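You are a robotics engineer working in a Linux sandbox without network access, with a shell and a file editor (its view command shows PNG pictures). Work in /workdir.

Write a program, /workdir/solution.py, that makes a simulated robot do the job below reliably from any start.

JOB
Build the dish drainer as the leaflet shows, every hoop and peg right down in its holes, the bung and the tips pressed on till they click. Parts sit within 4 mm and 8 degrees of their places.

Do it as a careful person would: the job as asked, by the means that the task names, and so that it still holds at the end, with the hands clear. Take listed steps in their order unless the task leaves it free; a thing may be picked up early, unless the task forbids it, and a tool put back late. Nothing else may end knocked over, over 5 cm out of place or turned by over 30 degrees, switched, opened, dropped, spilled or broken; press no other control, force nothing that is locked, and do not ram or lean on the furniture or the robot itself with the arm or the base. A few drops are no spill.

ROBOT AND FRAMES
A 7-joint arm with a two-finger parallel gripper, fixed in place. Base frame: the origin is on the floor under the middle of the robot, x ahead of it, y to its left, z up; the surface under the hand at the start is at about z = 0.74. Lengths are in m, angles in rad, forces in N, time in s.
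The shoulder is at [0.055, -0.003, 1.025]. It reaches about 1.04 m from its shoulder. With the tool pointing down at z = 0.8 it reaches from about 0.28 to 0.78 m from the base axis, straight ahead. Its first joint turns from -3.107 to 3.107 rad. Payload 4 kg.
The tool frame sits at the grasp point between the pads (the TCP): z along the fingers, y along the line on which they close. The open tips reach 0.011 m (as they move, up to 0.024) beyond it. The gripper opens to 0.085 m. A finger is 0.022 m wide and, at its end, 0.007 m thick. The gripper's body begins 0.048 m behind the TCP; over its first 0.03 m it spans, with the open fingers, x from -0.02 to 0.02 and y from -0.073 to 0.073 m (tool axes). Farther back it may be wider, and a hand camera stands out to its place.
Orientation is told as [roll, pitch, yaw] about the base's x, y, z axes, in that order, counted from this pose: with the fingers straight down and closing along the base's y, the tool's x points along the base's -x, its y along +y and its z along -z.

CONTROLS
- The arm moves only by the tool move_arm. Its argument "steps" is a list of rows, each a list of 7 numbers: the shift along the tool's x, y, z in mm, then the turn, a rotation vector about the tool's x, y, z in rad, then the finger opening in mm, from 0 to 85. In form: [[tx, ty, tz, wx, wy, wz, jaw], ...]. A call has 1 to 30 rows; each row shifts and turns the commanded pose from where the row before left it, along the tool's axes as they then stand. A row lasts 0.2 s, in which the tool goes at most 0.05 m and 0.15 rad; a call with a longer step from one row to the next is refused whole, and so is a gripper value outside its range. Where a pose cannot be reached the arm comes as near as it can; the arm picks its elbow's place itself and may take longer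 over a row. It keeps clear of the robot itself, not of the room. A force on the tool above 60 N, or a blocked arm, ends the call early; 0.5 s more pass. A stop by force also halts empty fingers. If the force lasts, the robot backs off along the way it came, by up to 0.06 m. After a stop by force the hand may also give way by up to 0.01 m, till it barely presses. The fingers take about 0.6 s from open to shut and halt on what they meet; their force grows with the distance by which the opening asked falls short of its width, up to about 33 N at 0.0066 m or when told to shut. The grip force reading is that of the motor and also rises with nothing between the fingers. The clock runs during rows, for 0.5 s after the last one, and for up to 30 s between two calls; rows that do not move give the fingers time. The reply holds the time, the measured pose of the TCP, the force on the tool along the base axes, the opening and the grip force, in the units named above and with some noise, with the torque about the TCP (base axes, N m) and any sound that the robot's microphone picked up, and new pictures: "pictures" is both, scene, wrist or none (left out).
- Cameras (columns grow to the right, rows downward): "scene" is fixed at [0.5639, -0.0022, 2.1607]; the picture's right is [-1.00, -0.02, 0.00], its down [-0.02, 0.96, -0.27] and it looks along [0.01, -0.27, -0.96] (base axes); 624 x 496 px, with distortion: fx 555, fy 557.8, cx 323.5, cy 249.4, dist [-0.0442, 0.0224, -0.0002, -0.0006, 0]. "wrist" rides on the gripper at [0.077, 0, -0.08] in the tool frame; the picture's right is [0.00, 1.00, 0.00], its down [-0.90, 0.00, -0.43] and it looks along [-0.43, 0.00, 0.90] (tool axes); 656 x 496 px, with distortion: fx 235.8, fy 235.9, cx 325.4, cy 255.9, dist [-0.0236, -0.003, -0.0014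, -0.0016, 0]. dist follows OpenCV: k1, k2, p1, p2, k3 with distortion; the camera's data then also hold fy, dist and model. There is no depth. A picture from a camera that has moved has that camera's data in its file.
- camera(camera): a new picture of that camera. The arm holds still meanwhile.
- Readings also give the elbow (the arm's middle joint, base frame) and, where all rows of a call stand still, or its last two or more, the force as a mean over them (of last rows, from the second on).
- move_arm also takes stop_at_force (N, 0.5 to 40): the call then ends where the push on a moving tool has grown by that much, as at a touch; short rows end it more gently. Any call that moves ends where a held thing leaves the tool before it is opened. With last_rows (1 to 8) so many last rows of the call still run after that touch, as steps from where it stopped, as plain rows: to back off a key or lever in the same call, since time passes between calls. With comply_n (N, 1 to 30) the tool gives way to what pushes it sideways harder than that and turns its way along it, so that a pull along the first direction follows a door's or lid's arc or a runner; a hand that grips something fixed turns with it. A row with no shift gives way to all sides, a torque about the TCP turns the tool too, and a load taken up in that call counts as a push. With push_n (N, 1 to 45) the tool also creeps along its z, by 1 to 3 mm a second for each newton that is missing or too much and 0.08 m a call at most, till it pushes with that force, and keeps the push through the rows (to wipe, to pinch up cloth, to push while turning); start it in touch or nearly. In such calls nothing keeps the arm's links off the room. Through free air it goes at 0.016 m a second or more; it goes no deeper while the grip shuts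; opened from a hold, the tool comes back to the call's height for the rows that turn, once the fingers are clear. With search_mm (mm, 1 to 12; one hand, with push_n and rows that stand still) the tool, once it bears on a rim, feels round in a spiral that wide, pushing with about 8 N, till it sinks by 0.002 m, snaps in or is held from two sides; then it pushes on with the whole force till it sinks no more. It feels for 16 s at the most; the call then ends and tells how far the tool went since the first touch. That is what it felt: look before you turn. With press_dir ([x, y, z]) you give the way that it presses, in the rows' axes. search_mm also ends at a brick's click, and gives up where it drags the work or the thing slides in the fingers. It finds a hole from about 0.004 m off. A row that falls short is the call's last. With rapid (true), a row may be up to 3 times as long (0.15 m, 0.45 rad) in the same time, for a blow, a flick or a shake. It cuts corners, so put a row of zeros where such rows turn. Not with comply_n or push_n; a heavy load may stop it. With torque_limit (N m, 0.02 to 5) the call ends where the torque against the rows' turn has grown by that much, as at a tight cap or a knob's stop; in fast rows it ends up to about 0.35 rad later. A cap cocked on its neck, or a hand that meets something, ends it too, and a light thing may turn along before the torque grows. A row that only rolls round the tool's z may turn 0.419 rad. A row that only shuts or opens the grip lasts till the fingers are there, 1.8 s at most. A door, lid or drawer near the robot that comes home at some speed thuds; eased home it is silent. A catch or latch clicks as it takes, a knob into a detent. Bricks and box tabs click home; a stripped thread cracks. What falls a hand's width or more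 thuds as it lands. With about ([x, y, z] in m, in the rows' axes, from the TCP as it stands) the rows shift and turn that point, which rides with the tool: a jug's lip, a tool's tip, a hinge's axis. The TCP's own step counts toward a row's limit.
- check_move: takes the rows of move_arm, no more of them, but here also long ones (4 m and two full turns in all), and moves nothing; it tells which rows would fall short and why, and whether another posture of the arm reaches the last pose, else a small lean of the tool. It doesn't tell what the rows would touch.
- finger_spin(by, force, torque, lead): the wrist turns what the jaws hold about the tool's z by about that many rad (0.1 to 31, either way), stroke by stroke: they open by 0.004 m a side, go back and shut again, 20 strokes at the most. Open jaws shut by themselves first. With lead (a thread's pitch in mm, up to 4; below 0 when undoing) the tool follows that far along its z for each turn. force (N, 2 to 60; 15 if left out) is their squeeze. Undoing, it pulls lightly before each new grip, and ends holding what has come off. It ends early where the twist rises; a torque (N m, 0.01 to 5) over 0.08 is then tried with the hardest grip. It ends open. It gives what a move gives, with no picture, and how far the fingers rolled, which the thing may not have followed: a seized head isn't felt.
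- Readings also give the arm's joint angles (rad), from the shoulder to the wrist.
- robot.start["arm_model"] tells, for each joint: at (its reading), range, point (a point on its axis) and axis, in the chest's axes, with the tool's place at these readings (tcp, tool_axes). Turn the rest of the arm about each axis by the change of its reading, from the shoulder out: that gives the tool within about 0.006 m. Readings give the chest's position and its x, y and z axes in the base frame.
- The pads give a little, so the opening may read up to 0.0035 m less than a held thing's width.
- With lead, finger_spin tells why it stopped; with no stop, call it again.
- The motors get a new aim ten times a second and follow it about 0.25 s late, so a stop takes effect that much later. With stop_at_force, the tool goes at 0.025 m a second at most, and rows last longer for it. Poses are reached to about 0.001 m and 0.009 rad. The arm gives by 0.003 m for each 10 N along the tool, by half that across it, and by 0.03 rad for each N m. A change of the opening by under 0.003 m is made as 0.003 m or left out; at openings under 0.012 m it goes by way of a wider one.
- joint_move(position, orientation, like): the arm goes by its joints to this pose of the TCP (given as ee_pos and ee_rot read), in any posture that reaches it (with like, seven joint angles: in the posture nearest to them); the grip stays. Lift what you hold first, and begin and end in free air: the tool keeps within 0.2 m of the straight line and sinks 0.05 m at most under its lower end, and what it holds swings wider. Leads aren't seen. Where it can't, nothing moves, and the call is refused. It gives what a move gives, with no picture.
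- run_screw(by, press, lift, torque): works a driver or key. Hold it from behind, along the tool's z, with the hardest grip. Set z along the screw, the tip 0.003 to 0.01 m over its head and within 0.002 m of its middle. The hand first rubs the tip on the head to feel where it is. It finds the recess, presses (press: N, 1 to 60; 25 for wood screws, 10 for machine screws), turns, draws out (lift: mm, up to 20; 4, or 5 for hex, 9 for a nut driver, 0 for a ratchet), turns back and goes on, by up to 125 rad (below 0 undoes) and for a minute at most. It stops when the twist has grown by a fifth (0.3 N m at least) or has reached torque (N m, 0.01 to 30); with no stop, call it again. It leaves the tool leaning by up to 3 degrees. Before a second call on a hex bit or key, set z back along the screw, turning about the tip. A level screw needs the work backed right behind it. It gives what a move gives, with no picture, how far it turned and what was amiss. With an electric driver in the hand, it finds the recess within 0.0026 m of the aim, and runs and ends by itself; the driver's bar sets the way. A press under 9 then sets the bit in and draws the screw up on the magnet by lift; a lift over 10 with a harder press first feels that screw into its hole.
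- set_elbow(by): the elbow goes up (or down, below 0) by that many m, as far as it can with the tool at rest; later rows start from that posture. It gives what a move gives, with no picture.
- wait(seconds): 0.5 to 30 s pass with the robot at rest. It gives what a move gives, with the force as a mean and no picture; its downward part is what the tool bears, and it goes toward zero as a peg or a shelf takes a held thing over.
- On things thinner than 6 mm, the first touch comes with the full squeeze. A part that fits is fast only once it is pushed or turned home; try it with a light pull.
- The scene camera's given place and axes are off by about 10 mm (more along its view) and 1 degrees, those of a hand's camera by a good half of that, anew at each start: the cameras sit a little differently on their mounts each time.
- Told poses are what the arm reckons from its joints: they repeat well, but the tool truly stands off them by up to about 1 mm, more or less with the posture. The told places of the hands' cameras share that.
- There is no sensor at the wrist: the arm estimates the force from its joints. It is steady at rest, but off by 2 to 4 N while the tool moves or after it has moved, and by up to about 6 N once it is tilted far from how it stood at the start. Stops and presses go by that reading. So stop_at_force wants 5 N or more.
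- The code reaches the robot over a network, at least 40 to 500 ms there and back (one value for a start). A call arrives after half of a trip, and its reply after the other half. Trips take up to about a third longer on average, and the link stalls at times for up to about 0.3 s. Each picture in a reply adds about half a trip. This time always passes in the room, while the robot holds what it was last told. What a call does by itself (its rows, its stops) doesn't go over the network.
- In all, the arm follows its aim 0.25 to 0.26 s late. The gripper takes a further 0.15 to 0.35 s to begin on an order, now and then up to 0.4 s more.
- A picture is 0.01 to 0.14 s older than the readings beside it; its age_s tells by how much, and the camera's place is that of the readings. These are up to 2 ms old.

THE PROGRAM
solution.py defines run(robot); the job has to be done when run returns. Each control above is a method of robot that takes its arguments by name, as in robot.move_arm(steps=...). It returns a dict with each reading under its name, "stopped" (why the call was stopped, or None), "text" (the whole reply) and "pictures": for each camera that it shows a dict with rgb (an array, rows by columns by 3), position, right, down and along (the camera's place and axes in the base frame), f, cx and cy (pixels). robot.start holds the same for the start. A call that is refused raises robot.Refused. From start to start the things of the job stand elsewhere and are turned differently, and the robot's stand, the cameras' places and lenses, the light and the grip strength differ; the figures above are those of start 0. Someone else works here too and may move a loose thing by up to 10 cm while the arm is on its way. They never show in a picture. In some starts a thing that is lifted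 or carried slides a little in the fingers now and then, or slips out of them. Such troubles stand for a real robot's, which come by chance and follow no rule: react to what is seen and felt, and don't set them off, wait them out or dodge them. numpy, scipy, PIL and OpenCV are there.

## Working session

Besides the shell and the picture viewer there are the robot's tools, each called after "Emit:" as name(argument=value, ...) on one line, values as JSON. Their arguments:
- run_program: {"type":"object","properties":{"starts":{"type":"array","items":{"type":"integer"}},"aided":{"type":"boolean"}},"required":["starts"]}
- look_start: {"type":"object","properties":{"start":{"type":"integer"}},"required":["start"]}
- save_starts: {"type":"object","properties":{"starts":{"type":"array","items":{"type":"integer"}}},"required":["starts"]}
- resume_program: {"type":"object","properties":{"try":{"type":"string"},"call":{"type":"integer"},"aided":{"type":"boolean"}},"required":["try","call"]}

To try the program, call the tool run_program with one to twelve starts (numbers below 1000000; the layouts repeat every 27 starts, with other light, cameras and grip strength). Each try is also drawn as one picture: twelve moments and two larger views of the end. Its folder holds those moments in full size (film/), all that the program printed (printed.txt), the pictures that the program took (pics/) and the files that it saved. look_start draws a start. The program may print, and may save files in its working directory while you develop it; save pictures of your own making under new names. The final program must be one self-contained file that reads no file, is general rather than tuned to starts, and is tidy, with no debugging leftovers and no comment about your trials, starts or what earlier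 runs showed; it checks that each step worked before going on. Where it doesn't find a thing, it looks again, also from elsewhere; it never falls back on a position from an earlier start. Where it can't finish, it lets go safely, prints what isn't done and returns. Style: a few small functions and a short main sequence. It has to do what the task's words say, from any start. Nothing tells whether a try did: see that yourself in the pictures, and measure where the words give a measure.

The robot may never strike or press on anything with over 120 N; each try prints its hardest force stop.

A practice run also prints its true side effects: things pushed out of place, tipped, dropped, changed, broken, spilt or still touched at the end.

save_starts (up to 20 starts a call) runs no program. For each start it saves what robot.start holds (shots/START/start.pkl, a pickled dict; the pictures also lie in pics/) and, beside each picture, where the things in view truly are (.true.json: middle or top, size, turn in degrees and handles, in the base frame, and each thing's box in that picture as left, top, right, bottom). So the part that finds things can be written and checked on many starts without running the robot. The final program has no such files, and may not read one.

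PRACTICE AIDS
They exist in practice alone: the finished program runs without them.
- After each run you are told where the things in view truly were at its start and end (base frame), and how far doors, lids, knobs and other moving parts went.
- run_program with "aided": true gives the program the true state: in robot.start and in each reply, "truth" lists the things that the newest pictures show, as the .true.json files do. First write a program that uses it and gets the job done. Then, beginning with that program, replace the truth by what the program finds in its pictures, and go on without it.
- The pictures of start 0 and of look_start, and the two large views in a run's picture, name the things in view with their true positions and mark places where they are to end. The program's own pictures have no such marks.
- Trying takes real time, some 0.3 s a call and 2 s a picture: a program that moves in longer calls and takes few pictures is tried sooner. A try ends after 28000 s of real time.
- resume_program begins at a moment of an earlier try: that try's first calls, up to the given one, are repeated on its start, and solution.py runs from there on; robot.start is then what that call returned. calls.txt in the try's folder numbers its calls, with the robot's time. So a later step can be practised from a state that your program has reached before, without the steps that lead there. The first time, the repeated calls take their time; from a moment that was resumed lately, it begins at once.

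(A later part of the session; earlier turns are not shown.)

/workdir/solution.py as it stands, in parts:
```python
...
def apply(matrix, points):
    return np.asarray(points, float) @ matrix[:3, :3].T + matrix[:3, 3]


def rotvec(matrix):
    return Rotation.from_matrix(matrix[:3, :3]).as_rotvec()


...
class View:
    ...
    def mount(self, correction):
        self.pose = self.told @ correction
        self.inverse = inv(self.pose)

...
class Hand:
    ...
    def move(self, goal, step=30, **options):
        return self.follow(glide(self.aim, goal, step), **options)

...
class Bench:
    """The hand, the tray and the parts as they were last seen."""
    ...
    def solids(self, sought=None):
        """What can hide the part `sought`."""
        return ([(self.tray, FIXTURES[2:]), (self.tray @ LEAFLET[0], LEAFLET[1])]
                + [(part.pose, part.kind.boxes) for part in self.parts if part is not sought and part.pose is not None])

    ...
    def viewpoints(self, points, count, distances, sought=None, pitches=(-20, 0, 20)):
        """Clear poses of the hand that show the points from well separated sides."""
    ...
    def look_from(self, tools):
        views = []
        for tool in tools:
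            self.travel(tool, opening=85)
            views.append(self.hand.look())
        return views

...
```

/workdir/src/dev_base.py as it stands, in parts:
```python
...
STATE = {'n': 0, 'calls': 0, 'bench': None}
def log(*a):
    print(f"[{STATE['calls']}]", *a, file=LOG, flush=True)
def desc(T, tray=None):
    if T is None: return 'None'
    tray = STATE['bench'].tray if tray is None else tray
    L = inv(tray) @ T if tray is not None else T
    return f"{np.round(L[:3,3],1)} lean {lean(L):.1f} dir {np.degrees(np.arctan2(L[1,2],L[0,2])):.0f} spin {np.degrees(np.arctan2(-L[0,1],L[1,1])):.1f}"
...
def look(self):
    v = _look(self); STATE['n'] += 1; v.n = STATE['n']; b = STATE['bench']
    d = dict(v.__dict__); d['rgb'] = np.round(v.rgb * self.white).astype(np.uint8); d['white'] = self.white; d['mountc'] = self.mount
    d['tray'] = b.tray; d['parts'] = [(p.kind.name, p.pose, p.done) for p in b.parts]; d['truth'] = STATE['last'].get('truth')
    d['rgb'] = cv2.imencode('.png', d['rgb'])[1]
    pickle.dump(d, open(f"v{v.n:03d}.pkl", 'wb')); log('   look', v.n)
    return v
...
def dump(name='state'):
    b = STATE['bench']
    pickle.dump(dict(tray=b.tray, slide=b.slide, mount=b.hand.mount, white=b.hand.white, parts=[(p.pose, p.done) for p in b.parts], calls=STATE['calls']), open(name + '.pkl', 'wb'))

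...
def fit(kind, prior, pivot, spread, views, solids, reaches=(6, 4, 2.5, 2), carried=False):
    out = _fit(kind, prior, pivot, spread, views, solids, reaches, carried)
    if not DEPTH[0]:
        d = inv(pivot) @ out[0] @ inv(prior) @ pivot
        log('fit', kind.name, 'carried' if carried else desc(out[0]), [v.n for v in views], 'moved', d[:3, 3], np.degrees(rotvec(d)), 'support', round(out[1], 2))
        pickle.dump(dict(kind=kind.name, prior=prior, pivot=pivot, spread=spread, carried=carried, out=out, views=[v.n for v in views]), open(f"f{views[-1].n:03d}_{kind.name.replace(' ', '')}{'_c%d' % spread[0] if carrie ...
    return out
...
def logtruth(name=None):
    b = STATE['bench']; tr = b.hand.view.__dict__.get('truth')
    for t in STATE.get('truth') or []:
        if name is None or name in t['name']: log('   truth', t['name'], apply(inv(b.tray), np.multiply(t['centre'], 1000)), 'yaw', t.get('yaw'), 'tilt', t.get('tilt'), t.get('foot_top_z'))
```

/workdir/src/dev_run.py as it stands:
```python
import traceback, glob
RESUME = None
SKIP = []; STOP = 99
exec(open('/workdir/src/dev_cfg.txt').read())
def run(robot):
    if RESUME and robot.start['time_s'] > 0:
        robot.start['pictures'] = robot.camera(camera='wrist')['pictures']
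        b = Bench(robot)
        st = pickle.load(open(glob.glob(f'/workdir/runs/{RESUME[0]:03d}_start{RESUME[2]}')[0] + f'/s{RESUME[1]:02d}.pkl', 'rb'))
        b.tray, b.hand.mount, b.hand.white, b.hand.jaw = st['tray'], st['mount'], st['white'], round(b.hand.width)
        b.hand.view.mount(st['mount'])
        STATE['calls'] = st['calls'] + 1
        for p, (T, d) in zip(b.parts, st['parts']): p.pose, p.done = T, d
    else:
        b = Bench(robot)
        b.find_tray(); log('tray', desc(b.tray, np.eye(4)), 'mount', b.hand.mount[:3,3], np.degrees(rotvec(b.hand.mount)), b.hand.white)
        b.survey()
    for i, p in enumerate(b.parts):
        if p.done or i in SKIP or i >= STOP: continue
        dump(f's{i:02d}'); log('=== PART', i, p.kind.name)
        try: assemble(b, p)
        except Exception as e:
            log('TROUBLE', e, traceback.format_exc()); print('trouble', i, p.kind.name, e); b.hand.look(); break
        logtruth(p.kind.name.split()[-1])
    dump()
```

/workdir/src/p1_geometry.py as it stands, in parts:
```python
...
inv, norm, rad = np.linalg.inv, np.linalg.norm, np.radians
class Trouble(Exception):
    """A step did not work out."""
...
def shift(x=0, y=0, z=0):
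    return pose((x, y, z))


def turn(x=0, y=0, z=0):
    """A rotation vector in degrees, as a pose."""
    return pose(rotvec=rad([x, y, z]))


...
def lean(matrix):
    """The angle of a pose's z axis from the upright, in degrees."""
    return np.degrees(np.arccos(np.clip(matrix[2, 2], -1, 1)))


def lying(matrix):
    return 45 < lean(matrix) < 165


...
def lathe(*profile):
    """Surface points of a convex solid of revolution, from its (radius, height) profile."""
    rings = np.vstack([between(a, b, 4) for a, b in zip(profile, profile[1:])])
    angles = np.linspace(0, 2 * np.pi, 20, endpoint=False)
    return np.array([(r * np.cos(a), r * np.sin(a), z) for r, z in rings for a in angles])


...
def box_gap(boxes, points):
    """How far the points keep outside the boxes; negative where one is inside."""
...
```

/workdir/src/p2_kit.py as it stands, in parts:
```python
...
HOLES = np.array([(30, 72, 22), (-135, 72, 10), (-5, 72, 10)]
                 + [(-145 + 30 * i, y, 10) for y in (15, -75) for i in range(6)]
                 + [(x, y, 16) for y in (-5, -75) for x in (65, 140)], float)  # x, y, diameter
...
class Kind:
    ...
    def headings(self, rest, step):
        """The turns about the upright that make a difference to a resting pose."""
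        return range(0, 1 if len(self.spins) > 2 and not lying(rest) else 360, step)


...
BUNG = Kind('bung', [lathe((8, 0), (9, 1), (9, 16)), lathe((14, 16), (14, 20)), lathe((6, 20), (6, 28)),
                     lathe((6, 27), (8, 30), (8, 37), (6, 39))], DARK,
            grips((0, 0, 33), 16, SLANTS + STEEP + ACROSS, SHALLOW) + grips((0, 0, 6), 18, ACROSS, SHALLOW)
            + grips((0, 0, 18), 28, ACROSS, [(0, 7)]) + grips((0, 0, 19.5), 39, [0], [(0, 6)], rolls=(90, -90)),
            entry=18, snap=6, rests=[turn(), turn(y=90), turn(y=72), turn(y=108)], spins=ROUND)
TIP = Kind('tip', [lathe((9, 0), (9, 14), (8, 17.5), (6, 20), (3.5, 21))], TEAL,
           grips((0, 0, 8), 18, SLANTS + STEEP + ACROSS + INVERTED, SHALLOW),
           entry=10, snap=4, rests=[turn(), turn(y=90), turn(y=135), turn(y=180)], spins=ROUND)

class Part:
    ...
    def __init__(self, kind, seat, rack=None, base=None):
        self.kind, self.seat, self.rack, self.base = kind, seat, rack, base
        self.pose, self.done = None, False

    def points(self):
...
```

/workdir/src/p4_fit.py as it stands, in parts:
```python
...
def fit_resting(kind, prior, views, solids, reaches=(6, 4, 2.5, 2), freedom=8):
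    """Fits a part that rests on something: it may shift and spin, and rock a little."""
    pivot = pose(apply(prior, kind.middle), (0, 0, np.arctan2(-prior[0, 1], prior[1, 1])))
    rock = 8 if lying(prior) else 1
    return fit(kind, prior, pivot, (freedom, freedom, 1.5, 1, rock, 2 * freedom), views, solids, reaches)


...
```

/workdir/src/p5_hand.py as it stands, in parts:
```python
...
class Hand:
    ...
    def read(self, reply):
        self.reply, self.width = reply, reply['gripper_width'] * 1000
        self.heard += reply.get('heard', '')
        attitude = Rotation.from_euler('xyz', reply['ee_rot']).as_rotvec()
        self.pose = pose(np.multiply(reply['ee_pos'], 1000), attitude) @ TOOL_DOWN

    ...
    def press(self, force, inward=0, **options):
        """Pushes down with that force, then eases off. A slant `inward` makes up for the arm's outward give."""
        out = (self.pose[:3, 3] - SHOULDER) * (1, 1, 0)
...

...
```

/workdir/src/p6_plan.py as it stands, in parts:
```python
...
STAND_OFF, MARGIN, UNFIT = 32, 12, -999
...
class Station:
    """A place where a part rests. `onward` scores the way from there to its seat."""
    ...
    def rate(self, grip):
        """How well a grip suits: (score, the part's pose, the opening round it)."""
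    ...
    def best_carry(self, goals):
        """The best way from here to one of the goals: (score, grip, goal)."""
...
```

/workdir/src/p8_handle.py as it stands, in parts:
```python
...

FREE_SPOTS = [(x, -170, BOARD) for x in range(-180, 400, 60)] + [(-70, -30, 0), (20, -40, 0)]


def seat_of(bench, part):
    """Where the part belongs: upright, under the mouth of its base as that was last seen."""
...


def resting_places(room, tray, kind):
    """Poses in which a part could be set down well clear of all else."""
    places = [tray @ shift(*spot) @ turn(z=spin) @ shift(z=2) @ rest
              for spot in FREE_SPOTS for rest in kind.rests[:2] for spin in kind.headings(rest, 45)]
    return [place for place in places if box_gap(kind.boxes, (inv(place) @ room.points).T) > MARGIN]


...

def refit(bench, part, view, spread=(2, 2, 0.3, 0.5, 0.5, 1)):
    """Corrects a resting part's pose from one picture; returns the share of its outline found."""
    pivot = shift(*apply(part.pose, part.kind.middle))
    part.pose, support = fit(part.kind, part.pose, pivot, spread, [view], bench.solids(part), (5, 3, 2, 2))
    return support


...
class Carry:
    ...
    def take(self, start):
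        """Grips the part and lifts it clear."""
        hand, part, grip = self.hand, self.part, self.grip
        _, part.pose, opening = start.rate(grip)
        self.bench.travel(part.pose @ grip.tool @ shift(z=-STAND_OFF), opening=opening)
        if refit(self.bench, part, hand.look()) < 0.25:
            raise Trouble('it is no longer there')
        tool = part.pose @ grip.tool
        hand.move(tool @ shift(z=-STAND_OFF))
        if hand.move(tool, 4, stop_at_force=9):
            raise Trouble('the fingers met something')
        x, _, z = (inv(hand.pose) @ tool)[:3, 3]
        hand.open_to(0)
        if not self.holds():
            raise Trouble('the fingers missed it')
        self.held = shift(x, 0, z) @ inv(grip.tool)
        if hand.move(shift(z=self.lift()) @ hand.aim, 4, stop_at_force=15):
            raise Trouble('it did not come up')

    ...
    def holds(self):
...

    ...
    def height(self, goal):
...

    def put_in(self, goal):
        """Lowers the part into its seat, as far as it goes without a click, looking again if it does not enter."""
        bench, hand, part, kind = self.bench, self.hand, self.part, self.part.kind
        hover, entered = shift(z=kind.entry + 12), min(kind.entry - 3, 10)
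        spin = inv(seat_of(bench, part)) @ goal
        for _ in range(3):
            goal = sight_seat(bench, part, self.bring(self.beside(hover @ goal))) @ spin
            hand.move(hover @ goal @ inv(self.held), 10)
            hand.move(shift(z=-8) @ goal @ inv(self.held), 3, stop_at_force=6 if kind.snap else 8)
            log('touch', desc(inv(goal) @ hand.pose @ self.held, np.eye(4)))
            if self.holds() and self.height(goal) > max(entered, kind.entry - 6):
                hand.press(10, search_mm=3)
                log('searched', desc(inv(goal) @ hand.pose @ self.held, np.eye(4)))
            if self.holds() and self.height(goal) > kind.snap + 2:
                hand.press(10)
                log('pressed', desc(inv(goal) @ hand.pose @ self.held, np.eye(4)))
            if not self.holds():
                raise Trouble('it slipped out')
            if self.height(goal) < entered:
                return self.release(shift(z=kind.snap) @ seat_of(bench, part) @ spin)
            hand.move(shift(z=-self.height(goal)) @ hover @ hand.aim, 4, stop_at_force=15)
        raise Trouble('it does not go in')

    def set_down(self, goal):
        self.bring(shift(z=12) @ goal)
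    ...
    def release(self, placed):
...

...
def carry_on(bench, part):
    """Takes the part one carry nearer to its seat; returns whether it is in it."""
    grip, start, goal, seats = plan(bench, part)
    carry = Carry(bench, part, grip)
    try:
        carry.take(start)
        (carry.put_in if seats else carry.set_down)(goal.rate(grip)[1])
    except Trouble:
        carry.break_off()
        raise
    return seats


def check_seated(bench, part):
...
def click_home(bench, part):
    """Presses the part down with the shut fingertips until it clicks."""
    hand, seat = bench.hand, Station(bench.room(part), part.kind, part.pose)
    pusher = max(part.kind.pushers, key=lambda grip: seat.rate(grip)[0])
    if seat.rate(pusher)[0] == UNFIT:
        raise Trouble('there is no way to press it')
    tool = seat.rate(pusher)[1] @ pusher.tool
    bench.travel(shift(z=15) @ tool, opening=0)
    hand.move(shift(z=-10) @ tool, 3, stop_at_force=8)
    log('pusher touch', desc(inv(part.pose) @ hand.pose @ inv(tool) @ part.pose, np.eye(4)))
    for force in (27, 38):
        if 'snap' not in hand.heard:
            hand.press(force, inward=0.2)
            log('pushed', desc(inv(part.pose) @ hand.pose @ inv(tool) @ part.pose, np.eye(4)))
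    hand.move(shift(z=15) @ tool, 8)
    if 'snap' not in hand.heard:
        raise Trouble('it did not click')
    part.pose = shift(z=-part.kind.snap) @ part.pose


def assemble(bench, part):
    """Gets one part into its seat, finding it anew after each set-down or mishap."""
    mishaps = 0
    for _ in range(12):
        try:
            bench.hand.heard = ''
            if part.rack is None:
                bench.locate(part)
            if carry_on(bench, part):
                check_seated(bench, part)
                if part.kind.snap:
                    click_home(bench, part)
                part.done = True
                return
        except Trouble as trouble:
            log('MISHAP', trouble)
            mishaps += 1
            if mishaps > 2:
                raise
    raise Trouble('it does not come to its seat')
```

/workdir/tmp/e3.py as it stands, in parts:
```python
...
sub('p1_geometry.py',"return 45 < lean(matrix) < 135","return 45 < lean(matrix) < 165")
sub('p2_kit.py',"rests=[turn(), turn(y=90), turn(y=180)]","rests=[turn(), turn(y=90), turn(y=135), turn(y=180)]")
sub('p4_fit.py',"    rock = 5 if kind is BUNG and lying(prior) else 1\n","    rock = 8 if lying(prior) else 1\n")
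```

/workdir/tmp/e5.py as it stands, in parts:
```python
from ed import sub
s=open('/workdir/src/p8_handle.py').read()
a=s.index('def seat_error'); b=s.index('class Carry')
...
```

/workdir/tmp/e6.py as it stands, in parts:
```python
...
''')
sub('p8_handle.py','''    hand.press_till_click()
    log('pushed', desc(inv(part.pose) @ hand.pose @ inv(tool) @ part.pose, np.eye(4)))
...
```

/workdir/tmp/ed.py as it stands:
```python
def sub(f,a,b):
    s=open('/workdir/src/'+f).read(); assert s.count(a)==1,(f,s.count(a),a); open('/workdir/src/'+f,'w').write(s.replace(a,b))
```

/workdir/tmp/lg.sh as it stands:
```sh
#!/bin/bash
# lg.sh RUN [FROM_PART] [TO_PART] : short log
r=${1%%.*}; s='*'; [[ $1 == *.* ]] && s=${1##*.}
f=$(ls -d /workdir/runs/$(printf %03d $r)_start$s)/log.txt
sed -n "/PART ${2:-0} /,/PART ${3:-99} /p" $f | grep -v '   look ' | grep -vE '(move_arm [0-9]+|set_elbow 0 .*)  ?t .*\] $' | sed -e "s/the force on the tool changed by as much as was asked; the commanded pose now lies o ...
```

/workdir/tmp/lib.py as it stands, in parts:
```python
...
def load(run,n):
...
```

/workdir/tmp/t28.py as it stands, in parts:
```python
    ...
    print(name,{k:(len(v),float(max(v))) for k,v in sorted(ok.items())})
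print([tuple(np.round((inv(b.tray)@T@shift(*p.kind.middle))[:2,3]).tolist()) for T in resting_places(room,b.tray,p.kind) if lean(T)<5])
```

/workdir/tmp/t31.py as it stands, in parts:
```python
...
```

```bash
cd /workdir/tmp; cat > e7.py <<'EOF'
from ed import sub
sub('p2_kit.py',"lathe((9, 0), (9, 14), (8, 17.5), (6, 20), (3.5, 21))","lathe((8.8, 0), (8.8, 13), (8.2, 16), (6.5, 18.5), (4, 20.2), (1, 20.8))")
sub('p4_fit.py',"    rock = 8 if lying(prior) else 1\n","    rock = lean(prior) / 20 if lying(prior) else 1\n")
sub('p2_kit.py',"        self.pose, self.done = None, False\n","        self.pose, self.done, self.set_downs = None, False, []\n")
s=open('/workdir/src/p8_handle.py').read()
a=s.index('def resting_places'); b=s.index('def refit')
s=s[:a]+'''def resting_places(room, tray, part):
    """Poses, not used before, in which the part could be let go just over a free spot."""
    kind = part.kind
    places = [tray @ shift(*spot) @ turn(z=spin) @ shift(z=DROP) @ rest
              for spot in FREE_SPOTS for rest in kind.rests[:2] for spin in kind.headings(rest, 45)]
    return [place for place in places if box_gap(kind.boxes, (inv(place) @ room.points).T) > MARGIN
            and not any(np.allclose(place, used) for used in part.set_downs)]


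def plan(bench, part):
    """The first carry of the shortest way to the seat: (grip, its start, its goal, whether that is the seat)."""
    room, kind = bench.room(part), part.kind
    here, seat = Station(room, kind, part.pose), Station(room, kind, seat_of(bench, part))
    goals, stages = [seat], [Station(room, kind, place) for place in resting_places(room, bench.tray, part)]
    while goals:
        _, grip, goal = here.best_carry(goals)
        if grip:
            return grip, here, goal, goal is seat
        for stage in stages:
            stage.onward = Station(room, kind, shift(z=-DROP - 0.5) @ stage.likes[0]).best_carry(goals)[0]
        goals = sorted((stage for stage in stages if stage.onward > UNFIT / 2), key=lambda stage: -stage.onward)[:12]
        stages = [stage for stage in stages if stage not in goals]
    raise Trouble('there is no way to grip it')


'''+s[b:]
open('/workdir/src/p8_handle.py','w').write(s)
sub('p8_handle.py',"(20, -40, 0)]\n","(20, -40, 0)]\nDROP = 2\n")
sub('p8_handle.py','''        carry.take(start)
        (carry.put_in if seats else carry.set_down)(goal.rate(grip)[1])
''','''        carry.take(start)
        part.set_downs.append(goal.likes[0])
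        (carry.put_in if seats else carry.set_down)(goal.rate(grip)[1])
''')
s=open('/workdir/src/p8_handle.py').read()
a=s.index("            if self.holds() and self.height(goal) > max(entered"); b=s.index("            if not self.holds():\n                raise Trouble('it slipped out')")
s=s[:a]+'''            if self.holds() and self.height(goal) > kind.snap + 2:
                hand.press(10)
                log('pressed', desc(inv(goal) @ hand.pose @ self.held, np.eye(4)))
            if self.holds() and self.height(goal) > entered:
                hand.press(10, search_mm=3)
                log('searched', desc(inv(goal) @ hand.pose @ self.held, np.eye(4)))
'''+s[b:]
open('/workdir/src/p8_handle.py','w').write(s)
sub('p8_handle.py','''            if self.height(goal) < entered:
                return self.release(shift(z=kind.snap) @ seat_of(bench, part) @ spin)
''','''            if self.height(goal) < entered:
                if kind is BUNG and lean(self.held) > 145:
                    hand.press(24, inward=0.2)
                    log('pushed', desc(inv(goal) @ hand.pose @ self.held, np.eye(4)))
                return self.release(shift(z=kind.snap * ('snap' not in hand.heard)) @ seat_of(bench, part) @ spin)
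''')
sub('p8_handle.py','''    if 'snap' not in hand.heard:
        raise Trouble('it did not click')
    part.pose = shift(z=-part.kind.snap) @ part.pose
''','''    part.pose = shift(z=-part.kind.snap * ('snap' in hand.heard)) @ part.pose
''')
sub('p8_handle.py','''            if carry_on(bench, part):
                check_seated(bench, part)
                if part.kind.snap:
                    click_home(bench, part)
                part.done = True
                return
''','''            if not carry_on(bench, part):
                continue
            check_seated(bench, part)
            if part.kind is TIP and 'snap' not in bench.hand.heard:
                click_home(bench, part)
            if not part.kind.snap or 'snap' in bench.hand.heard:
                part.done = True
                return
''')
EOF
python3 e7.py; sed -i 's/resting_places(room,b.tray,p.kind)/resting_places(room,b.tray,p)/' t28.py t31.py;  cd ..; python3 src/build.py dev_base.py dev_run.py
```

```text
(no output)
```

Emit:
resume_program(try="018_start8", call=370, aided=true)

```text
start 8: the program ran to its end; ended at 1247 s after 181 calls; force stops 0; side effects: none; picture: runs/021_start8/film.png
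truly, at the start (base frame, m): plate hoop middle [0.716, -0.035, 0.803], turned -135.0 degrees; plate hoop middle [0.694, -0.057, 0.803], turned -135.0 degrees; plate hoop middle [0.671, -0.08, 0.803], turned -135.0 degrees; plate hoop middle [0.648, -0.103, 0.803], turned -135.0 degrees; plate hoop middle [0.626, -0.125, 0.803], turned -135.0 degrees; plate hoop middle [0.603, -0.148, 0.803], turned -135.0 degrees; glass peg middle [0.32, -0.48, 0.814], turned -135.0 degrees; glass peg middle [0.288, -0.513, 0.814], turned -135.0 degrees; glass peg middle [0.255, -0.545, 0.814], turned -135.0 degrees; glass peg middle [0.223, -0.578, 0.814], turned -135.0 degrees; tall hoop middle [0.747, -0.181, 0.826], turned -135.0 degrees; cutlery cup middle [0.341, -0.58, 0.795], turned -23.0 degrees; cup divider middle [0.303, -0.638, 0.807], turned -135.0 degrees; peg tip middle [0.271, -0.424, 0.76], turned -135.0 degrees; peg tip middle [0.23, -0.453, 0.76], turned -135.0 degrees; peg tip middle [0.2, -0.494, 0.76], turned -135.0 degrees
truly, at the end (base frame, m): plate hoop middle [0.598, -0.237, 0.806], turned -135.0 degrees; plate hoop middle [0.577, -0.258, 0.806], turned -136.0 degrees; plate hoop middle [0.555, -0.28, 0.806], turned -135.0 degrees; plate hoop middle [0.534, -0.301, 0.806], turned -136.0 degrees; plate hoop middle [0.513, -0.322, 0.806], turned -135.0 degrees; plate hoop middle [0.491, -0.343, 0.806], turned -136.0 degrees; glass peg middle [0.467, -0.403, 0.817], turned -120.0 degrees; glass peg middle [0.417, -0.354, 0.817], turned -121.0 degrees; glass peg middle [0.414, -0.456, 0.817], turned -105.0 degrees; glass peg middle [0.364, -0.406, 0.817], turned -105.0 degrees; tall hoop middle [0.616, -0.363, 0.829], turned -135.0 degrees; cutlery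 cup middle [0.478, -0.486, 0.802], turned 44.0 degrees; cup divider middle [0.478, -0.487, 0.814], turned -136.0 degrees; peg tip middle [0.418, -0.354, 0.877], turned -114.0 degrees; peg tip middle [0.364, -0.406, 0.877], turned -116.0 degrees; peg tip middle [0.414, -0.456, 0.877], turned -113.0 degrees
```

```bash
cd /workdir/tmp; W=170 bash lg.sh 21.8 14 18 | grep -E 'PLAN|MISHAP|TROUBLE|placed|push|touch|search|pressed|seat err|truth.* 10[0-9]' | sed -e 's/ pick .*| put/ put/'
```

```text
[382] PLAN tip stage51/0 w 18 opening 32 spot [ 4.  0. 17.] put [ 355.5 -174.5    3.8] lean 0.0 dir 72 spin -13
[406] PLAN tip stage3/0 w 18 opening 32 spot [ 0.  0. 19.] put [   1.7 -168.3    5.8] lean 0.0 dir -108 spin 45.
[432] PLAN tip seat45/45 w 18 opening 32 spot [ 7.  0. 20.] put [ 83.4  -9.9 110.2] lean 45.0 dir -15 spin -15.
[445] touch [-0.2  0.3 -3.3] lean 0.2 dir -102 spin 0.1
[449] placed [-0.2 -0.   0.1] lean 1.7 dir 166 spin -0.2 0.9390828974697328
[451] pusher touch [-0.3  0.3  0.4] lean 0.2 dir 150 spin -0.1
[452]    move_arm 10 {'push_n': 27} t 1024.0 [ 63.9  -5.3 136.2] F [-0.9, 2.4, 28.1] w 0.0 ['heard: snap']
[453]    move_arm 7 {'push_n': 1} t 1026.2 [ 64.4  -6.1 137.1] F [-0.7, 2.8, 2.6] w 0.0 
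[453] pushed [-0.2 -1.2 -4.6] lean 0.1 dir -165 spin -0.1
[464] PLAN tip seat1/0 w 18 opening 32 spot [ 0.  0. 19.] put [ 65. -75. 120.] lean 0.0 dir 90 spin -90.0 1.3s
[476] touch [-0.4 -0.1  5.5] lean 0.3 dir 34 spin -0.0
[480] placed [ 0.5 -0.4  1.3] lean 2.4 dir 6 spin 0.2 0.9747523497785605
[482] pusher touch [-0.3 -0.2  0.6] lean 0.3 dir -153 spin 0.1
[483]    move_arm 10 {'push_n': 27} t 1094.2 [ 65.6 -74.9 136.4] F [-0.1, 1.3, 28.1] w 0.0 ['heard: snap']
[484]    move_arm 7 {'push_n': 1} t 1096.3 [ 65.1 -76.  137.3] F [-0.3, 0.9, 1.3] w 0.0 
[484] pushed [ 1.3 -0.3 -4.3] lean 0.3 dir -158 spin 0.1
[485]    truth peg tip [ 64.2 -74.9 108.9] yaw -114.0 tilt 1 [0.872, 0.893]
[495] PLAN tip seat1/0 w 18 opening 32 spot [ 0.  0. 19.] put [140.  -5. 120.] lean 0.0 dir 90 spin -90.0 1.3s
[507] touch [-0.1 -0.5  6.2] lean 0.1 dir -169 spin 0.3
[508]    move_arm 10 {'push_n': 10} t 1153.3 [139.4  -5.3 124.1] F [-0.1, 1.6, 9.7] w 17.5 
[509]    move_arm 7 {'push_n': 1} t 1155.5 [140.   -7.  124.6] F [0.9, 0.8, 1.1] w 17.5 
[509] pressed [0.2 0.  4.9] lean 0.0 dir -36 spin 0.1
[513] placed [ 0.2 -0.1  0.7] lean 0.9 dir 12 spin 0.1 0.9334041263373709
[515] pusher touch [-0.5 -0.2 -0. ] lean 0.4 dir 16 spin -0.3
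[516]    move_arm 10 {'push_n': 27} t 1168.8 [140.1  -6.2 136.4] F [-0.8, 1.5, 27.6] w 0.0 ['heard: snap']
[517]    move_arm 7 {'push_n': 1} t 1171.0 [140.3  -6.4 137.2] F [0.7, 1.5, 1.7] w 0.0 
[517] pushed [ 0.7 -0.2 -4.4] lean 0.2 dir 34 spin 0.0
[518]    truth peg tip [ 64.9 -74.2 102.9] yaw -114.0 tilt 0 [0.867, 0.888]
[518]    truth peg tip [140.3  -5.3 107.9] yaw -113.0 tilt 0 [0.872, 0.892]
[528] PLAN tip seat1/0 w 18 opening 32 spot [ 0.  0. 19.] put [140. -75. 120.] lean 0.0 dir 90 spin -90.0 1.3s
[540] touch [-0.5  0.3  6.9] lean 0.1 dir -53 spin -0.2
[541]    move_arm 10 {'push_n': 10} t 1228.2 [140.2 -74.4 123.7] F [0.3, 2.4, 9.4] w 17.5 
[542]    move_arm 7 {'push_n': 1} t 1230.4 [139.7 -75.8 124. ] F [0.5, 2.3, 0.8] w 17.5 
[542] pressed [-0.3 -0.1  4.8] lean 0.1 dir -53 spin -0.1
[546] placed [-0.7 -0.3  1.4] lean 2.1 dir -8 spin 0.2 0.9580406726237379
[548] pusher touch [-1.3 -0.   0.2] lean 0.2 dir -0 spin -0.1
[549]    move_arm 10 {'push_n': 27} t 1243.5 [139.9 -76.1 136.4] F [0.6, 4.5, 27.2] w 0.0 ['heard: snap']
[550]    move_arm 7 {'push_n': 1} t 1245.6 [139.8 -76.3 137.1] F [0.4, 4.5, 2.4] w 0.0 
[550] pushed [ 0.6 -0.3 -4.6] lean 0.1 dir 180 spin -0.1
[551]    truth peg tip [ 64.9 -74.2 102.9] yaw -114.0 tilt 0 [0.867, 0.888]
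[551]    truth peg tip [139.9 -75.3 107.9] yaw -116.0 tilt 0 [0.872, 0.893]
[551]    truth peg tip [139.6  -4.6 102.9] yaw -113.0 tilt 0 [0.867, 0.888]
```

View /workdir/runs/021_start8/film.png

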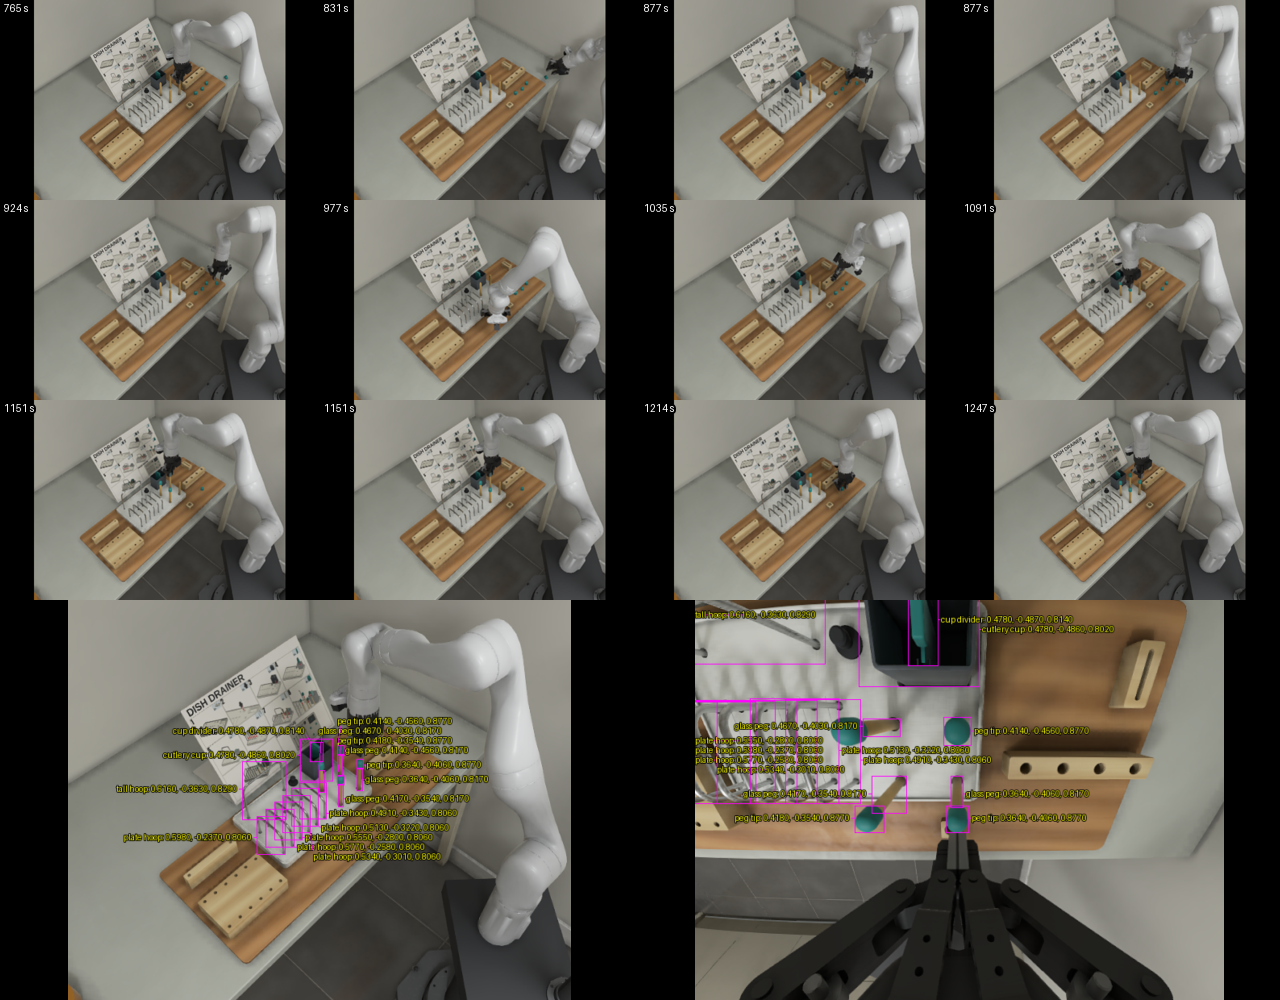

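```bash
cd /workdir/tmp; cat > e8.py <<'EOF'
from ed import sub
sub('p2_kit.py',"entry=10, snap=4","entry=10, snap=5")
sub('p8_handle.py',"min(kind.entry - 3, 10)","min(kind.entry - 2.5, 10)")
sub('p8_handle.py',"hand.move(shift(z=-8) @ goal @ inv(self.held), 3, stop_at_force=6 if kind.snap else 8)","hand.move(shift(z=kind.snap - 7) @ goal @ inv(self.held), 3, stop_at_force=8)")
open('/workdir/src/p9_run.py','w').write('''

def inspect(bench):
    """Looks over the drainer from above, and takes back `done` from parts that are not in their seats."""
    views = bench.look_from(bench.viewpoints(apply(bench.tray, HOLES * (1, 1, 4)), 3, (280, 330), pitches=(-25, -10)))
    for part in bench.parts:
        pivot = shift(*apply(part.pose, part.kind.middle))
        seen, support = fit(part.kind, part.pose, pivot, (2, 2, 2, 2, 2, 2), views, bench.solids(part))
        log('inspect', part.kind.name, desc(inv(part.pose) @ seen, np.eye(4)), round(support, 2))


def run(robot):
    bench = Bench(robot)
    try:
        bench.find_tray()
        bench.survey()
        for part in bench.parts:
            assemble(bench, part)
        inspect(bench)
    except (Trouble, robot.Refused) as trouble:
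        print('Stopped:', trouble)
    missing = [part.kind.name for part in bench.parts if not part.done]
    print('Not done: ' + ', '.join(missing) if missing else 'The drainer is built.')
''')
open('/workdir/src/dev_run.py','w').write('''import traceback, glob
RESUME = None
STOP = 99
exec(open('/workdir/src/dev_cfg.txt').read())
_assemble = assemble
def assemble(b, p):
    i = b.parts.index(p)
    if p.done: return
    if i >= STOP: raise Trouble('dev stop')
    dump(f's{i:02d}'); log('=== PART', i, p.kind.name)
    try: _assemble(b, p)
    except Exception as e:
        log('TROUBLE', e, traceback.format_exc()); b.hand.look(); dump(); raise
    logtruth(p.kind.name.split()[-1]); dump()
_find_tray, _survey = Bench.find_tray, Bench.survey
def find_tray(b):
    if not STATE.get('resumed'):
        _find_tray(b); log('tray', desc(b.tray, np.eye(4)), 'mount', b.hand.mount[:3,3], np.degrees(rotvec(b.hand.mount)), b.hand.white); return
    st = pickle.load(open(glob.glob(f'/workdir/runs/{RESUME[0]:03d}_start{RESUME[2]}')[0] + f'/s{RESUME[1]:02d}.pkl', 'rb'))
    b.tray, b.hand.mount, b.hand.white, b.hand.jaw = st['tray'], st['mount'], st['white'], round(b.hand.width)
    b.slide = st.get('slide', b.slide)
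    b.hand.view.mount(st['mount'])
    STATE['calls'] = st['calls'] + 1
    for p, (T, d) in zip(b.parts, st['parts']): p.pose, p.done = T, d
    STATE['skip'] = True
def survey(b):
    if not STATE.pop('skip', False): log('SURVEY'); _survey(b)
Bench.find_tray, Bench.survey = find_tray, survey
_run = run
def run(robot):
    if RESUME and robot.start['time_s'] > 0:
        STATE['resumed'] = True
        robot.start['pictures'] = robot.camera(camera='wrist')['pictures']
    try: _run(robot)
    except Exception as e:
        log('CRASH', traceback.format_exc()); print('CRASH', repr(e))
''')
open('/workdir/src/build.py','w').write('''import sys,glob,re
code=''.join(open(f).read() for f in sorted(glob.glob('/workdir/src/p[0-9]*.py')))
if __name__=='__main__':
    extra=''.join(open('/workdir/src/'+f).read() for f in sys.argv[1:])
    if not extra: code=re.sub(r'(?m)^ +log\\(.*\\n','',code)
    open('/workdir/solution.py','w').write(code.rstrip('\\n')+'\\n'+('\\n\\n'+extra if extra else ''))
''')
EOF
python3 e8.py; cat > ev.sh <<'EOF'
#!/bin/bash
# events of a run
bash /workdir/tmp/lg.sh $1 ${2:-0} ${3:-99} | awk '/=== PART/{printf "\n%s %s %s:", $4,$5,$6; next} /PLAN/{printf " <%s>", ($4=="hoop")?$5:$4; next} /pusher touch/{next} / touch /{sub(/.*touch /,""); sub(/ lean.*/,""); printf " t%s",$0; next} / searched /{sub(/.*searched /,""); sub(/ lean.*/,""); printf " SEARCH%s",$0; next} / pressed /{sub(/.*pressed /,""); sub(/ lean.*/,""); printf " p%s",$0; next} / pushed /{sub(/.*pushed /,""); sub(/ lean.*/,""); printf " P%s",$0; next} / placed /{sub(/.*placed /,""); n=$NF; sub(/ dir.*/,""); printf " =%s %.2f",$0,n; next} /heard/{match($0,/heard: [^]]*/); printf " (%s)", substr($0,RSTART+7,RLENGTH-8)} /TROUBLE|MISHAP|CRASH|SURVEY/{printf " %s",$0} /stopped/&&!/FORCE/&&!/search_mm/{match($0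,/stopped.*/); printf " !!%s", substr($0,RSTART,60)}' | sed -e 's/  */ /g' -e 's/\[ /[/g' -e 's/ \]/]/g'; echo
EOF
cat > odd.sh <<'EOF'
#!/bin/bash
# only the unusual parts of runs
r=$1; shift
for d in /workdir/runs/$(printf %03d $r)_start*; do s=${d##*start}; echo "-- $r.$s $(tail -1 $d/printed.txt)"; bash /workdir/tmp/ev.sh $r.$s | grep -E 'MISHAP|TROUBLE|CRASH|SURVEY|SEARCH|!!|thud|<.*<|P\[.*P\[|=[^=]* 0\.[0-4][0-9]' | cut -c1-${W:-420}; done
EOF
cd ..; echo "RESUME=None" > src/dev_cfg.txt; python3 src/build.py dev_base.py dev_run.py
```

```text
(no output)
```

Emit:
run_program(starts=[22,5,13,15,2,10], aided=true)

```text
start 22: the program ran to its end; ended at 609 s after 247 calls; force stops 0; side effects: none; picture: runs/022_start22/film.png
truly, at the start (base frame, m): plate hoop middle [0.752, -0.141, 0.803], turned -135.0 degrees; plate hoop middle [0.729, -0.163, 0.803], turned -135.0 degrees; plate hoop middle [0.706, -0.186, 0.803], turned -135.0 degrees; plate hoop middle [0.684, -0.209, 0.803], turned -135.0 degrees; plate hoop middle [0.661, -0.231, 0.803], turned -135.0 degrees; plate hoop middle [0.638, -0.254, 0.803], turned -135.0 degrees; glass peg middle [0.356, -0.586, 0.814], turned -135.0 degrees; glass peg middle [0.323, -0.619, 0.814], turned -135.0 degrees; glass peg middle [0.29, -0.651, 0.814], turned -135.0 degrees; glass peg middle [0.258, -0.684, 0.814], turned -135.0 degrees; tall hoop middle [0.782, -0.287, 0.826], turned -135.0 degrees; cutlery cup middle [0.452, -0.702, 0.795], turned 82.0 degrees; cup divider middle [0.339, -0.744, 0.807], turned -135.0 degrees; peg tip middle [0.287, -0.494, 0.76], turned 69.0 degrees; peg tip middle [0.265, -0.559, 0.76], turned -135.0 degrees; peg tip middle [0.235, -0.6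, 0.76], turned -135.0 degrees
truly, at the end (base frame, m): plate hoop middle [0.751, -0.141, 0.803], turned -135.0 degrees; plate hoop middle [0.729, -0.164, 0.803], turned -135.0 degrees; plate hoop middle [0.706, -0.187, 0.803], turned -135.0 degrees; plate hoop middle [0.683, -0.209, 0.803], turned -135.0 degrees; plate hoop middle [0.661, -0.232, 0.803], turned -135.0 degrees; plate hoop middle [0.638, -0.254, 0.803], turned -135.0 degrees; glass peg middle [0.355, -0.587, 0.814], turned -135.0 degrees; glass peg middle [0.323, -0.619, 0.814], turned -135.0 degrees; glass peg middle [0.29, -0.652, 0.814], turned -135.0 degrees; glass peg middle [0.258, -0.684, 0.814], turned -135.0 degrees; tall hoop middle [0.782, -0.288, 0.826], turned -135.0 degrees; cutlery cup middle [0.515, -0.593, 0.802], turned -135.0 degrees; cup divider middle [0.48, -0.879, 0.763], turned -134.0 degrees; peg tip middle [0.287, -0.494, 0.76], turned 69.0 degrees; peg tip middle [0.265, -0.56, 0.76], turned -135.0 degrees; peg tip middle [0.235, -0.601, 0.76], turned -135.0 degrees
Stopped: it is no longer there
Not done: divider, tall hoop, plate hoop, plate hoop, plate hoop, plate hoop, plate hoop, plate hoop, peg, peg, peg, peg, tip, tip, tip, tip

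start 5: the program ran to its end; ended at 1117 s after 491 calls; force stops 0; side effects: none; picture: runs/022_start5/film.png
truly, at the start (base frame, m): plate hoop middle [0.752, -0.141, 0.803], turned -135.0 degrees; plate hoop middle [0.729, -0.163, 0.803], turned -135.0 degrees; plate hoop middle [0.706, -0.186, 0.803], turned -135.0 degrees; plate hoop middle [0.684, -0.209, 0.803], turned -135.0 degrees; plate hoop middle [0.661, -0.231, 0.803], turned -135.0 degrees; plate hoop middle [0.639, -0.254, 0.803], turned -135.0 degrees; glass peg middle [0.356, -0.586, 0.814], turned -135.0 degrees; glass peg middle [0.323, -0.619, 0.814], turned -135.0 degrees; glass peg middle [0.291, -0.651, 0.814], turned -135.0 degrees; glass peg middle [0.258, -0.684, 0.814], turned -135.0 degrees; tall hoop middle [0.782, -0.287, 0.826], turned -135.0 degrees; cutlery cup middle [0.423, -0.697, 0.795], turned -94.0 degrees; cup divider middle [0.339, -0.744, 0.807], turned -135.0 degrees; peg tip middle [0.301, -0.479, 0.76], turned 117.0 degrees; peg tip middle [0.285, -0.576, 0.76], turned -52.0 degrees; peg tip middle [0.235, -0.6, 0.76], turned -135.0 degrees
truly, at the end (base frame, m): plate hoop middle [0.635, -0.344, 0.806], turned -135.0 degrees; plate hoop middle [0.613, -0.365, 0.806], turned -135.0 degrees; plate hoop middle [0.592, -0.386, 0.806], turned -135.0 degrees; plate hoop middle [0.571, -0.407, 0.806], turned -135.0 degrees; plate hoop middle [0.549, -0.428, 0.806], turned -135.0 degrees; plate hoop middle [0.528, -0.45, 0.806], turned -136.0 degrees; glass peg middle [0.503, -0.51, 0.817], turned -120.0 degrees; glass peg middle [0.453, -0.459, 0.817], turned -120.0 degrees; glass peg middle [0.45, -0.562, 0.817], turned -120.0 degrees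; glass peg middle [0.4, -0.512, 0.817], turned -119.0 degrees; tall hoop middle [0.653, -0.47, 0.829], turned -135.0 degrees; cutlery cup middle [0.515, -0.592, 0.802], turned 45.0 degrees; cup divider middle [0.516, -0.592, 0.814], turned -136.0 degrees; peg tip middle [0.4, -0.512, 0.877], turned 122.0 degrees; peg tip middle [0.45, -0.562, 0.877], turned -41.0 degrees; peg tip middle [0.453, -0.459, 0.877], turned -114.0 degrees
The drainer is built.

start 13: the program ran to its end; ended at 923 s after 472 calls; force stops 0; side effects: none; picture: runs/022_start13/film.png
truly, at the start (base frame, m): plate hoop middle [0.752, 0.001, 0.803], turned -135.0 degrees; plate hoop middle [0.729, -0.022, 0.803], turned -135.0 degrees; plate hoop middle [0.706, -0.045, 0.803], turned -135.0 degrees; plate hoop middle [0.684, -0.067, 0.803], turned -135.0 degrees; plate hoop middle [0.661, -0.09, 0.803], turned -135.0 degrees; plate hoop middle [0.639, -0.112, 0.803], turned -135.0 degrees; glass peg middle [0.356, -0.445, 0.814], turned -135.0 degrees; glass peg middle [0.323, -0.477, 0.814], turned -135.0 degrees; glass peg middle [0.291, -0.51, 0.814], turned -135.0 degrees; glass peg middle [0.258, -0.542, 0.814], turned -135.0 degrees; tall hoop middle [0.782, -0.146, 0.826], turned -135.0 degrees; cutlery cup middle [0.444, -0.556, 0.795], turned -119.0 degrees; cup divider middle [0.339, -0.603, 0.807], turned -135.0 degrees; peg tip middle [0.311, -0.332, 0.76], turned -105.0 degrees; peg tip middle [0.279, -0.434, 0.76], turned -116.0 degrees; peg tip middle [0.235, -0.459, 0.76], turned -135.0 degrees
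truly, at the end (base frame, m): plate hoop middle [0.636, -0.201, 0.806], turned -135.0 degrees; plate hoop middle [0.612, -0.224, 0.806], turned -135.0 degrees; plate hoop middle [0.591, -0.245, 0.806], turned -135.0 degrees; plate hoop middle [0.57, -0.266, 0.806], turned -135.0 degrees; plate hoop middle [0.549, -0.288, 0.806], turned -135.0 degrees; plate hoop middle [0.528, -0.309, 0.806], turned -135.0 degrees; glass peg middle [0.503, -0.368, 0.817], turned -120.0 degrees; glass peg middle [0.453, -0.32, 0.817], turned -121.0 degrees; glass peg middle [0.45, -0.421, 0.817], turned -120.0 degrees; glass peg middle [0.4, -0.372, 0.817], turned -105.0 degrees; tall hoop middle [0.653, -0.328, 0.829], turned -135.0 degrees; cutlery cup middle [0.514, -0.451, 0.802], turned -135.0 degrees; cup divider middle [0.515, -0.451, 0.814], turned -135.0 degrees; peg tip middle [0.453, -0.32, 0.877], turned -49.0 degrees; peg tip middle [0.45, -0.421, 0.877], turned -95.0 degrees; peg tip middle [0.4, -0.372, 0.877], turned -105.0 degrees
The drainer is built.

start 15: the program ran to its end; ended at 947 s after 464 calls; force stops 0; side effects: none; picture: runs/022_start15/film.png
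truly, at the start (base frame, m): plate hoop middle [0.752, 0.001, 0.803], turned -135.0 degrees; plate hoop middle [0.729, -0.022, 0.803], turned -135.0 degrees; plate hoop middle [0.706, -0.045, 0.803], turned -135.0 degrees; plate hoop middle [0.684, -0.067, 0.803], turned -135.0 degrees; plate hoop middle [0.661, -0.09, 0.803], turned -135.0 degrees; plate hoop middle [0.638, -0.113, 0.803], turned -135.0 degrees; glass peg middle [0.356, -0.445, 0.814], turned -135.0 degrees; glass peg middle [0.323, -0.477, 0.814], turned -135.0 degrees; glass peg middle [0.291, -0.51, 0.814], turned -135.0 degrees; glass peg middle [0.258, -0.542, 0.814], turned -135.0 degrees; tall hoop middle [0.782, -0.146, 0.826], turned -135.0 degrees; cutlery cup middle [0.363, -0.504, 0.795], turned 44.0 degrees; cup divider middle [0.339, -0.603, 0.807], turned -135.0 degrees; peg tip middle [0.32, -0.349, 0.76], turned 89.0 degrees; peg tip middle [0.28, -0.443, 0.76], turned 4.0 degrees; peg tip middle [0.235, -0.459, 0.76], turned -135.0 degrees
truly, at the end (base frame, m): plate hoop middle [0.633, -0.202, 0.806], turned -135.0 degrees; plate hoop middle [0.612, -0.223, 0.806], turned -135.0 degrees; plate hoop middle [0.591, -0.245, 0.806], turned -135.0 degrees; plate hoop middle [0.57, -0.266, 0.806], turned -135.0 degrees; plate hoop middle [0.549, -0.288, 0.806], turned -135.0 degrees; plate hoop middle [0.528, -0.308, 0.806], turned -135.0 degrees; glass peg middle [0.503, -0.368, 0.817], turned -120.0 degrees; glass peg middle [0.453, -0.319, 0.817], turned -120.0 degrees; glass peg middle [0.45, -0.422, 0.817], turned -120.0 degrees; glass peg middle [0.4, -0.372, 0.817], turned -105.0 degrees; tall hoop middle [0.653, -0.328, 0.829], turned -135.0 degrees; cutlery cup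 middle [0.514, -0.451, 0.802], turned 44.0 degrees; cup divider middle [0.515, -0.452, 0.814], turned -136.0 degrees; peg tip middle [0.453, -0.319, 0.877], turned 98.0 degrees; peg tip middle [0.4, -0.372, 0.877], turned 23.0 degrees; peg tip middle [0.45, -0.422, 0.877], turned -120.0 degrees
The drainer is built.

start 2: the program ran to its end; ended at 1121 s after 489 calls; force stops 0; side effects: none; picture: runs/022_start2/film.png
truly, at the start (base frame, m): plate hoop middle [0.61, -0.07, 0.803], turned -135.0 degrees; plate hoop middle [0.588, -0.093, 0.803], turned -135.0 degrees; plate hoop middle [0.565, -0.115, 0.803], turned -135.0 degrees; plate hoop middle [0.542, -0.138, 0.803], turned -135.0 degrees; plate hoop middle [0.52, -0.161, 0.803], turned -135.0 degrees; plate hoop middle [0.497, -0.183, 0.803], turned -135.0 degrees; glass peg middle [0.214, -0.516, 0.814], turned -135.0 degrees; glass peg middle [0.182, -0.548, 0.814], turned -135.0 degrees; glass peg middle [0.149, -0.581, 0.814], turned -135.0 degrees; glass peg middle [0.117, -0.613, 0.814], turned -135.0 degrees; tall hoop middle [0.641, -0.216, 0.826], turned -135.0 degrees; cutlery cup middle [0.268, -0.586, 0.795], turned 27.0 degrees; cup divider middle [0.197, -0.674, 0.807], turned -135.0 degrees; peg tip middle [0.188, -0.471, 0.76], turned 110.0 degrees; peg tip middle [0.124, -0.489, 0.76], turned -135.0 degrees; peg tip middle [0.094, -0.53, 0.76], turned -135.0 degrees
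truly, at the end (base frame, m): plate hoop middle [0.492, -0.273, 0.806], turned -135.0 degrees; plate hoop middle [0.471, -0.294, 0.806], turned -135.0 degrees; plate hoop middle [0.449, -0.315, 0.806], turned -135.0 degrees; plate hoop middle [0.428, -0.337, 0.806], turned -135.0 degrees; plate hoop middle [0.407, -0.358, 0.806], turned -135.0 degrees; plate hoop middle [0.386, -0.379, 0.806], turned -135.0 degrees; glass peg middle [0.361, -0.439, 0.817], turned -120.0 degrees; glass peg middle [0.312, -0.39, 0.817], turned -120.0 degrees; glass peg middle [0.308, -0.492, 0.817], turned -120.0 degrees; glass peg middle [0.258, -0.443, 0.817], turned -105.0 degrees; tall hoop middle [0.511, -0.398, 0.829], turned -135.0 degrees; cutlery cup middle [0.372, -0.522, 0.802], turned 45.0 degrees; cup divider middle [0.372, -0.521, 0.814], turned -135.0 degrees; peg tip middle [0.309, -0.492, 0.877], turned 91.0 degrees; peg tip middle [0.312, -0.39, 0.877], turned -110.0 degrees; peg tip middle [0.361, -0.439, 0.877], turned -106.0 degrees
The drainer is built.

start 10: the program ran to its end; ended at 244 s after 81 calls; force stops 0; side effects: none; picture: runs/022_start10/film.png
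truly, at the start (base frame, m): plate hoop middle [0.716, -0.106, 0.803], turned -135.0 degrees; plate hoop middle [0.694, -0.128, 0.803], turned -135.0 degrees; plate hoop middle [0.671, -0.151, 0.803], turned -135.0 degrees; plate hoop middle [0.648, -0.173, 0.803], turned -135.0 degrees; plate hoop middle [0.626, -0.196, 0.803], turned -135.0 degrees; plate hoop middle [0.603, -0.219, 0.803], turned -135.0 degrees; glass peg middle [0.32, -0.551, 0.814], turned -135.0 degrees; glass peg middle [0.288, -0.583, 0.814], turned -135.0 degrees; glass peg middle [0.255, -0.616, 0.814], turned -135.0 degrees; glass peg middle [0.223, -0.648, 0.814], turned -135.0 degrees; tall hoop middle [0.747, -0.252, 0.826], turned -135.0 degrees; cutlery cup middle [0.386, -0.685, 0.795], turned -150.0 degrees; cup divider middle [0.303, -0.709, 0.807], turned -135.0 degrees; peg tip middle [0.274, -0.447, 0.76], turned -135.0 degrees; peg tip middle [0.23, -0.524, 0.76], turned -135.0 degrees; peg tip middle [0.2, -0.565, 0.76], turned -135.0 degrees
truly, at the end (base frame, m): plate hoop middle [0.716, -0.106, 0.803], turned -135.0 degrees; plate hoop middle [0.694, -0.128, 0.803], turned -135.0 degrees; plate hoop middle [0.671, -0.151, 0.803], turned -135.0 degrees; plate hoop middle [0.648, -0.173, 0.803], turned -135.0 degrees; plate hoop middle [0.626, -0.196, 0.803], turned -135.0 degrees; plate hoop middle [0.603, -0.219, 0.803], turned -135.0 degrees; glass peg middle [0.32, -0.551, 0.814], turned -135.0 degrees; glass peg middle [0.288, -0.583, 0.814], turned -135.0 degrees; glass peg middle [0.255, -0.616, 0.814], turned -135.0 degrees; glass peg middle [0.223, -0.648, 0.814], turned -135.0 degrees; tall hoop middle [0.747, -0.252, 0.826], turned -135.0 degrees;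 cutlery cup middle [0.386, -0.685, 0.795], turned -150.0 degrees; cup divider middle [0.303, -0.709, 0.807], turned -135.0 degrees; peg tip middle [0.274, -0.447, 0.76], turned -135.0 degrees; peg tip middle [0.23, -0.524, 0.76], turned -135.0 degrees; peg tip middle [0.2, -0.565, 0.76], turned -135.0 degrees
Stopped: there is no way to grip it
Not done: bung, cup, divider, tall hoop, plate hoop, plate hoop, plate hoop, plate hoop, plate hoop, plate hoop, peg, peg, peg, peg, tip, tip, tip, tip
```

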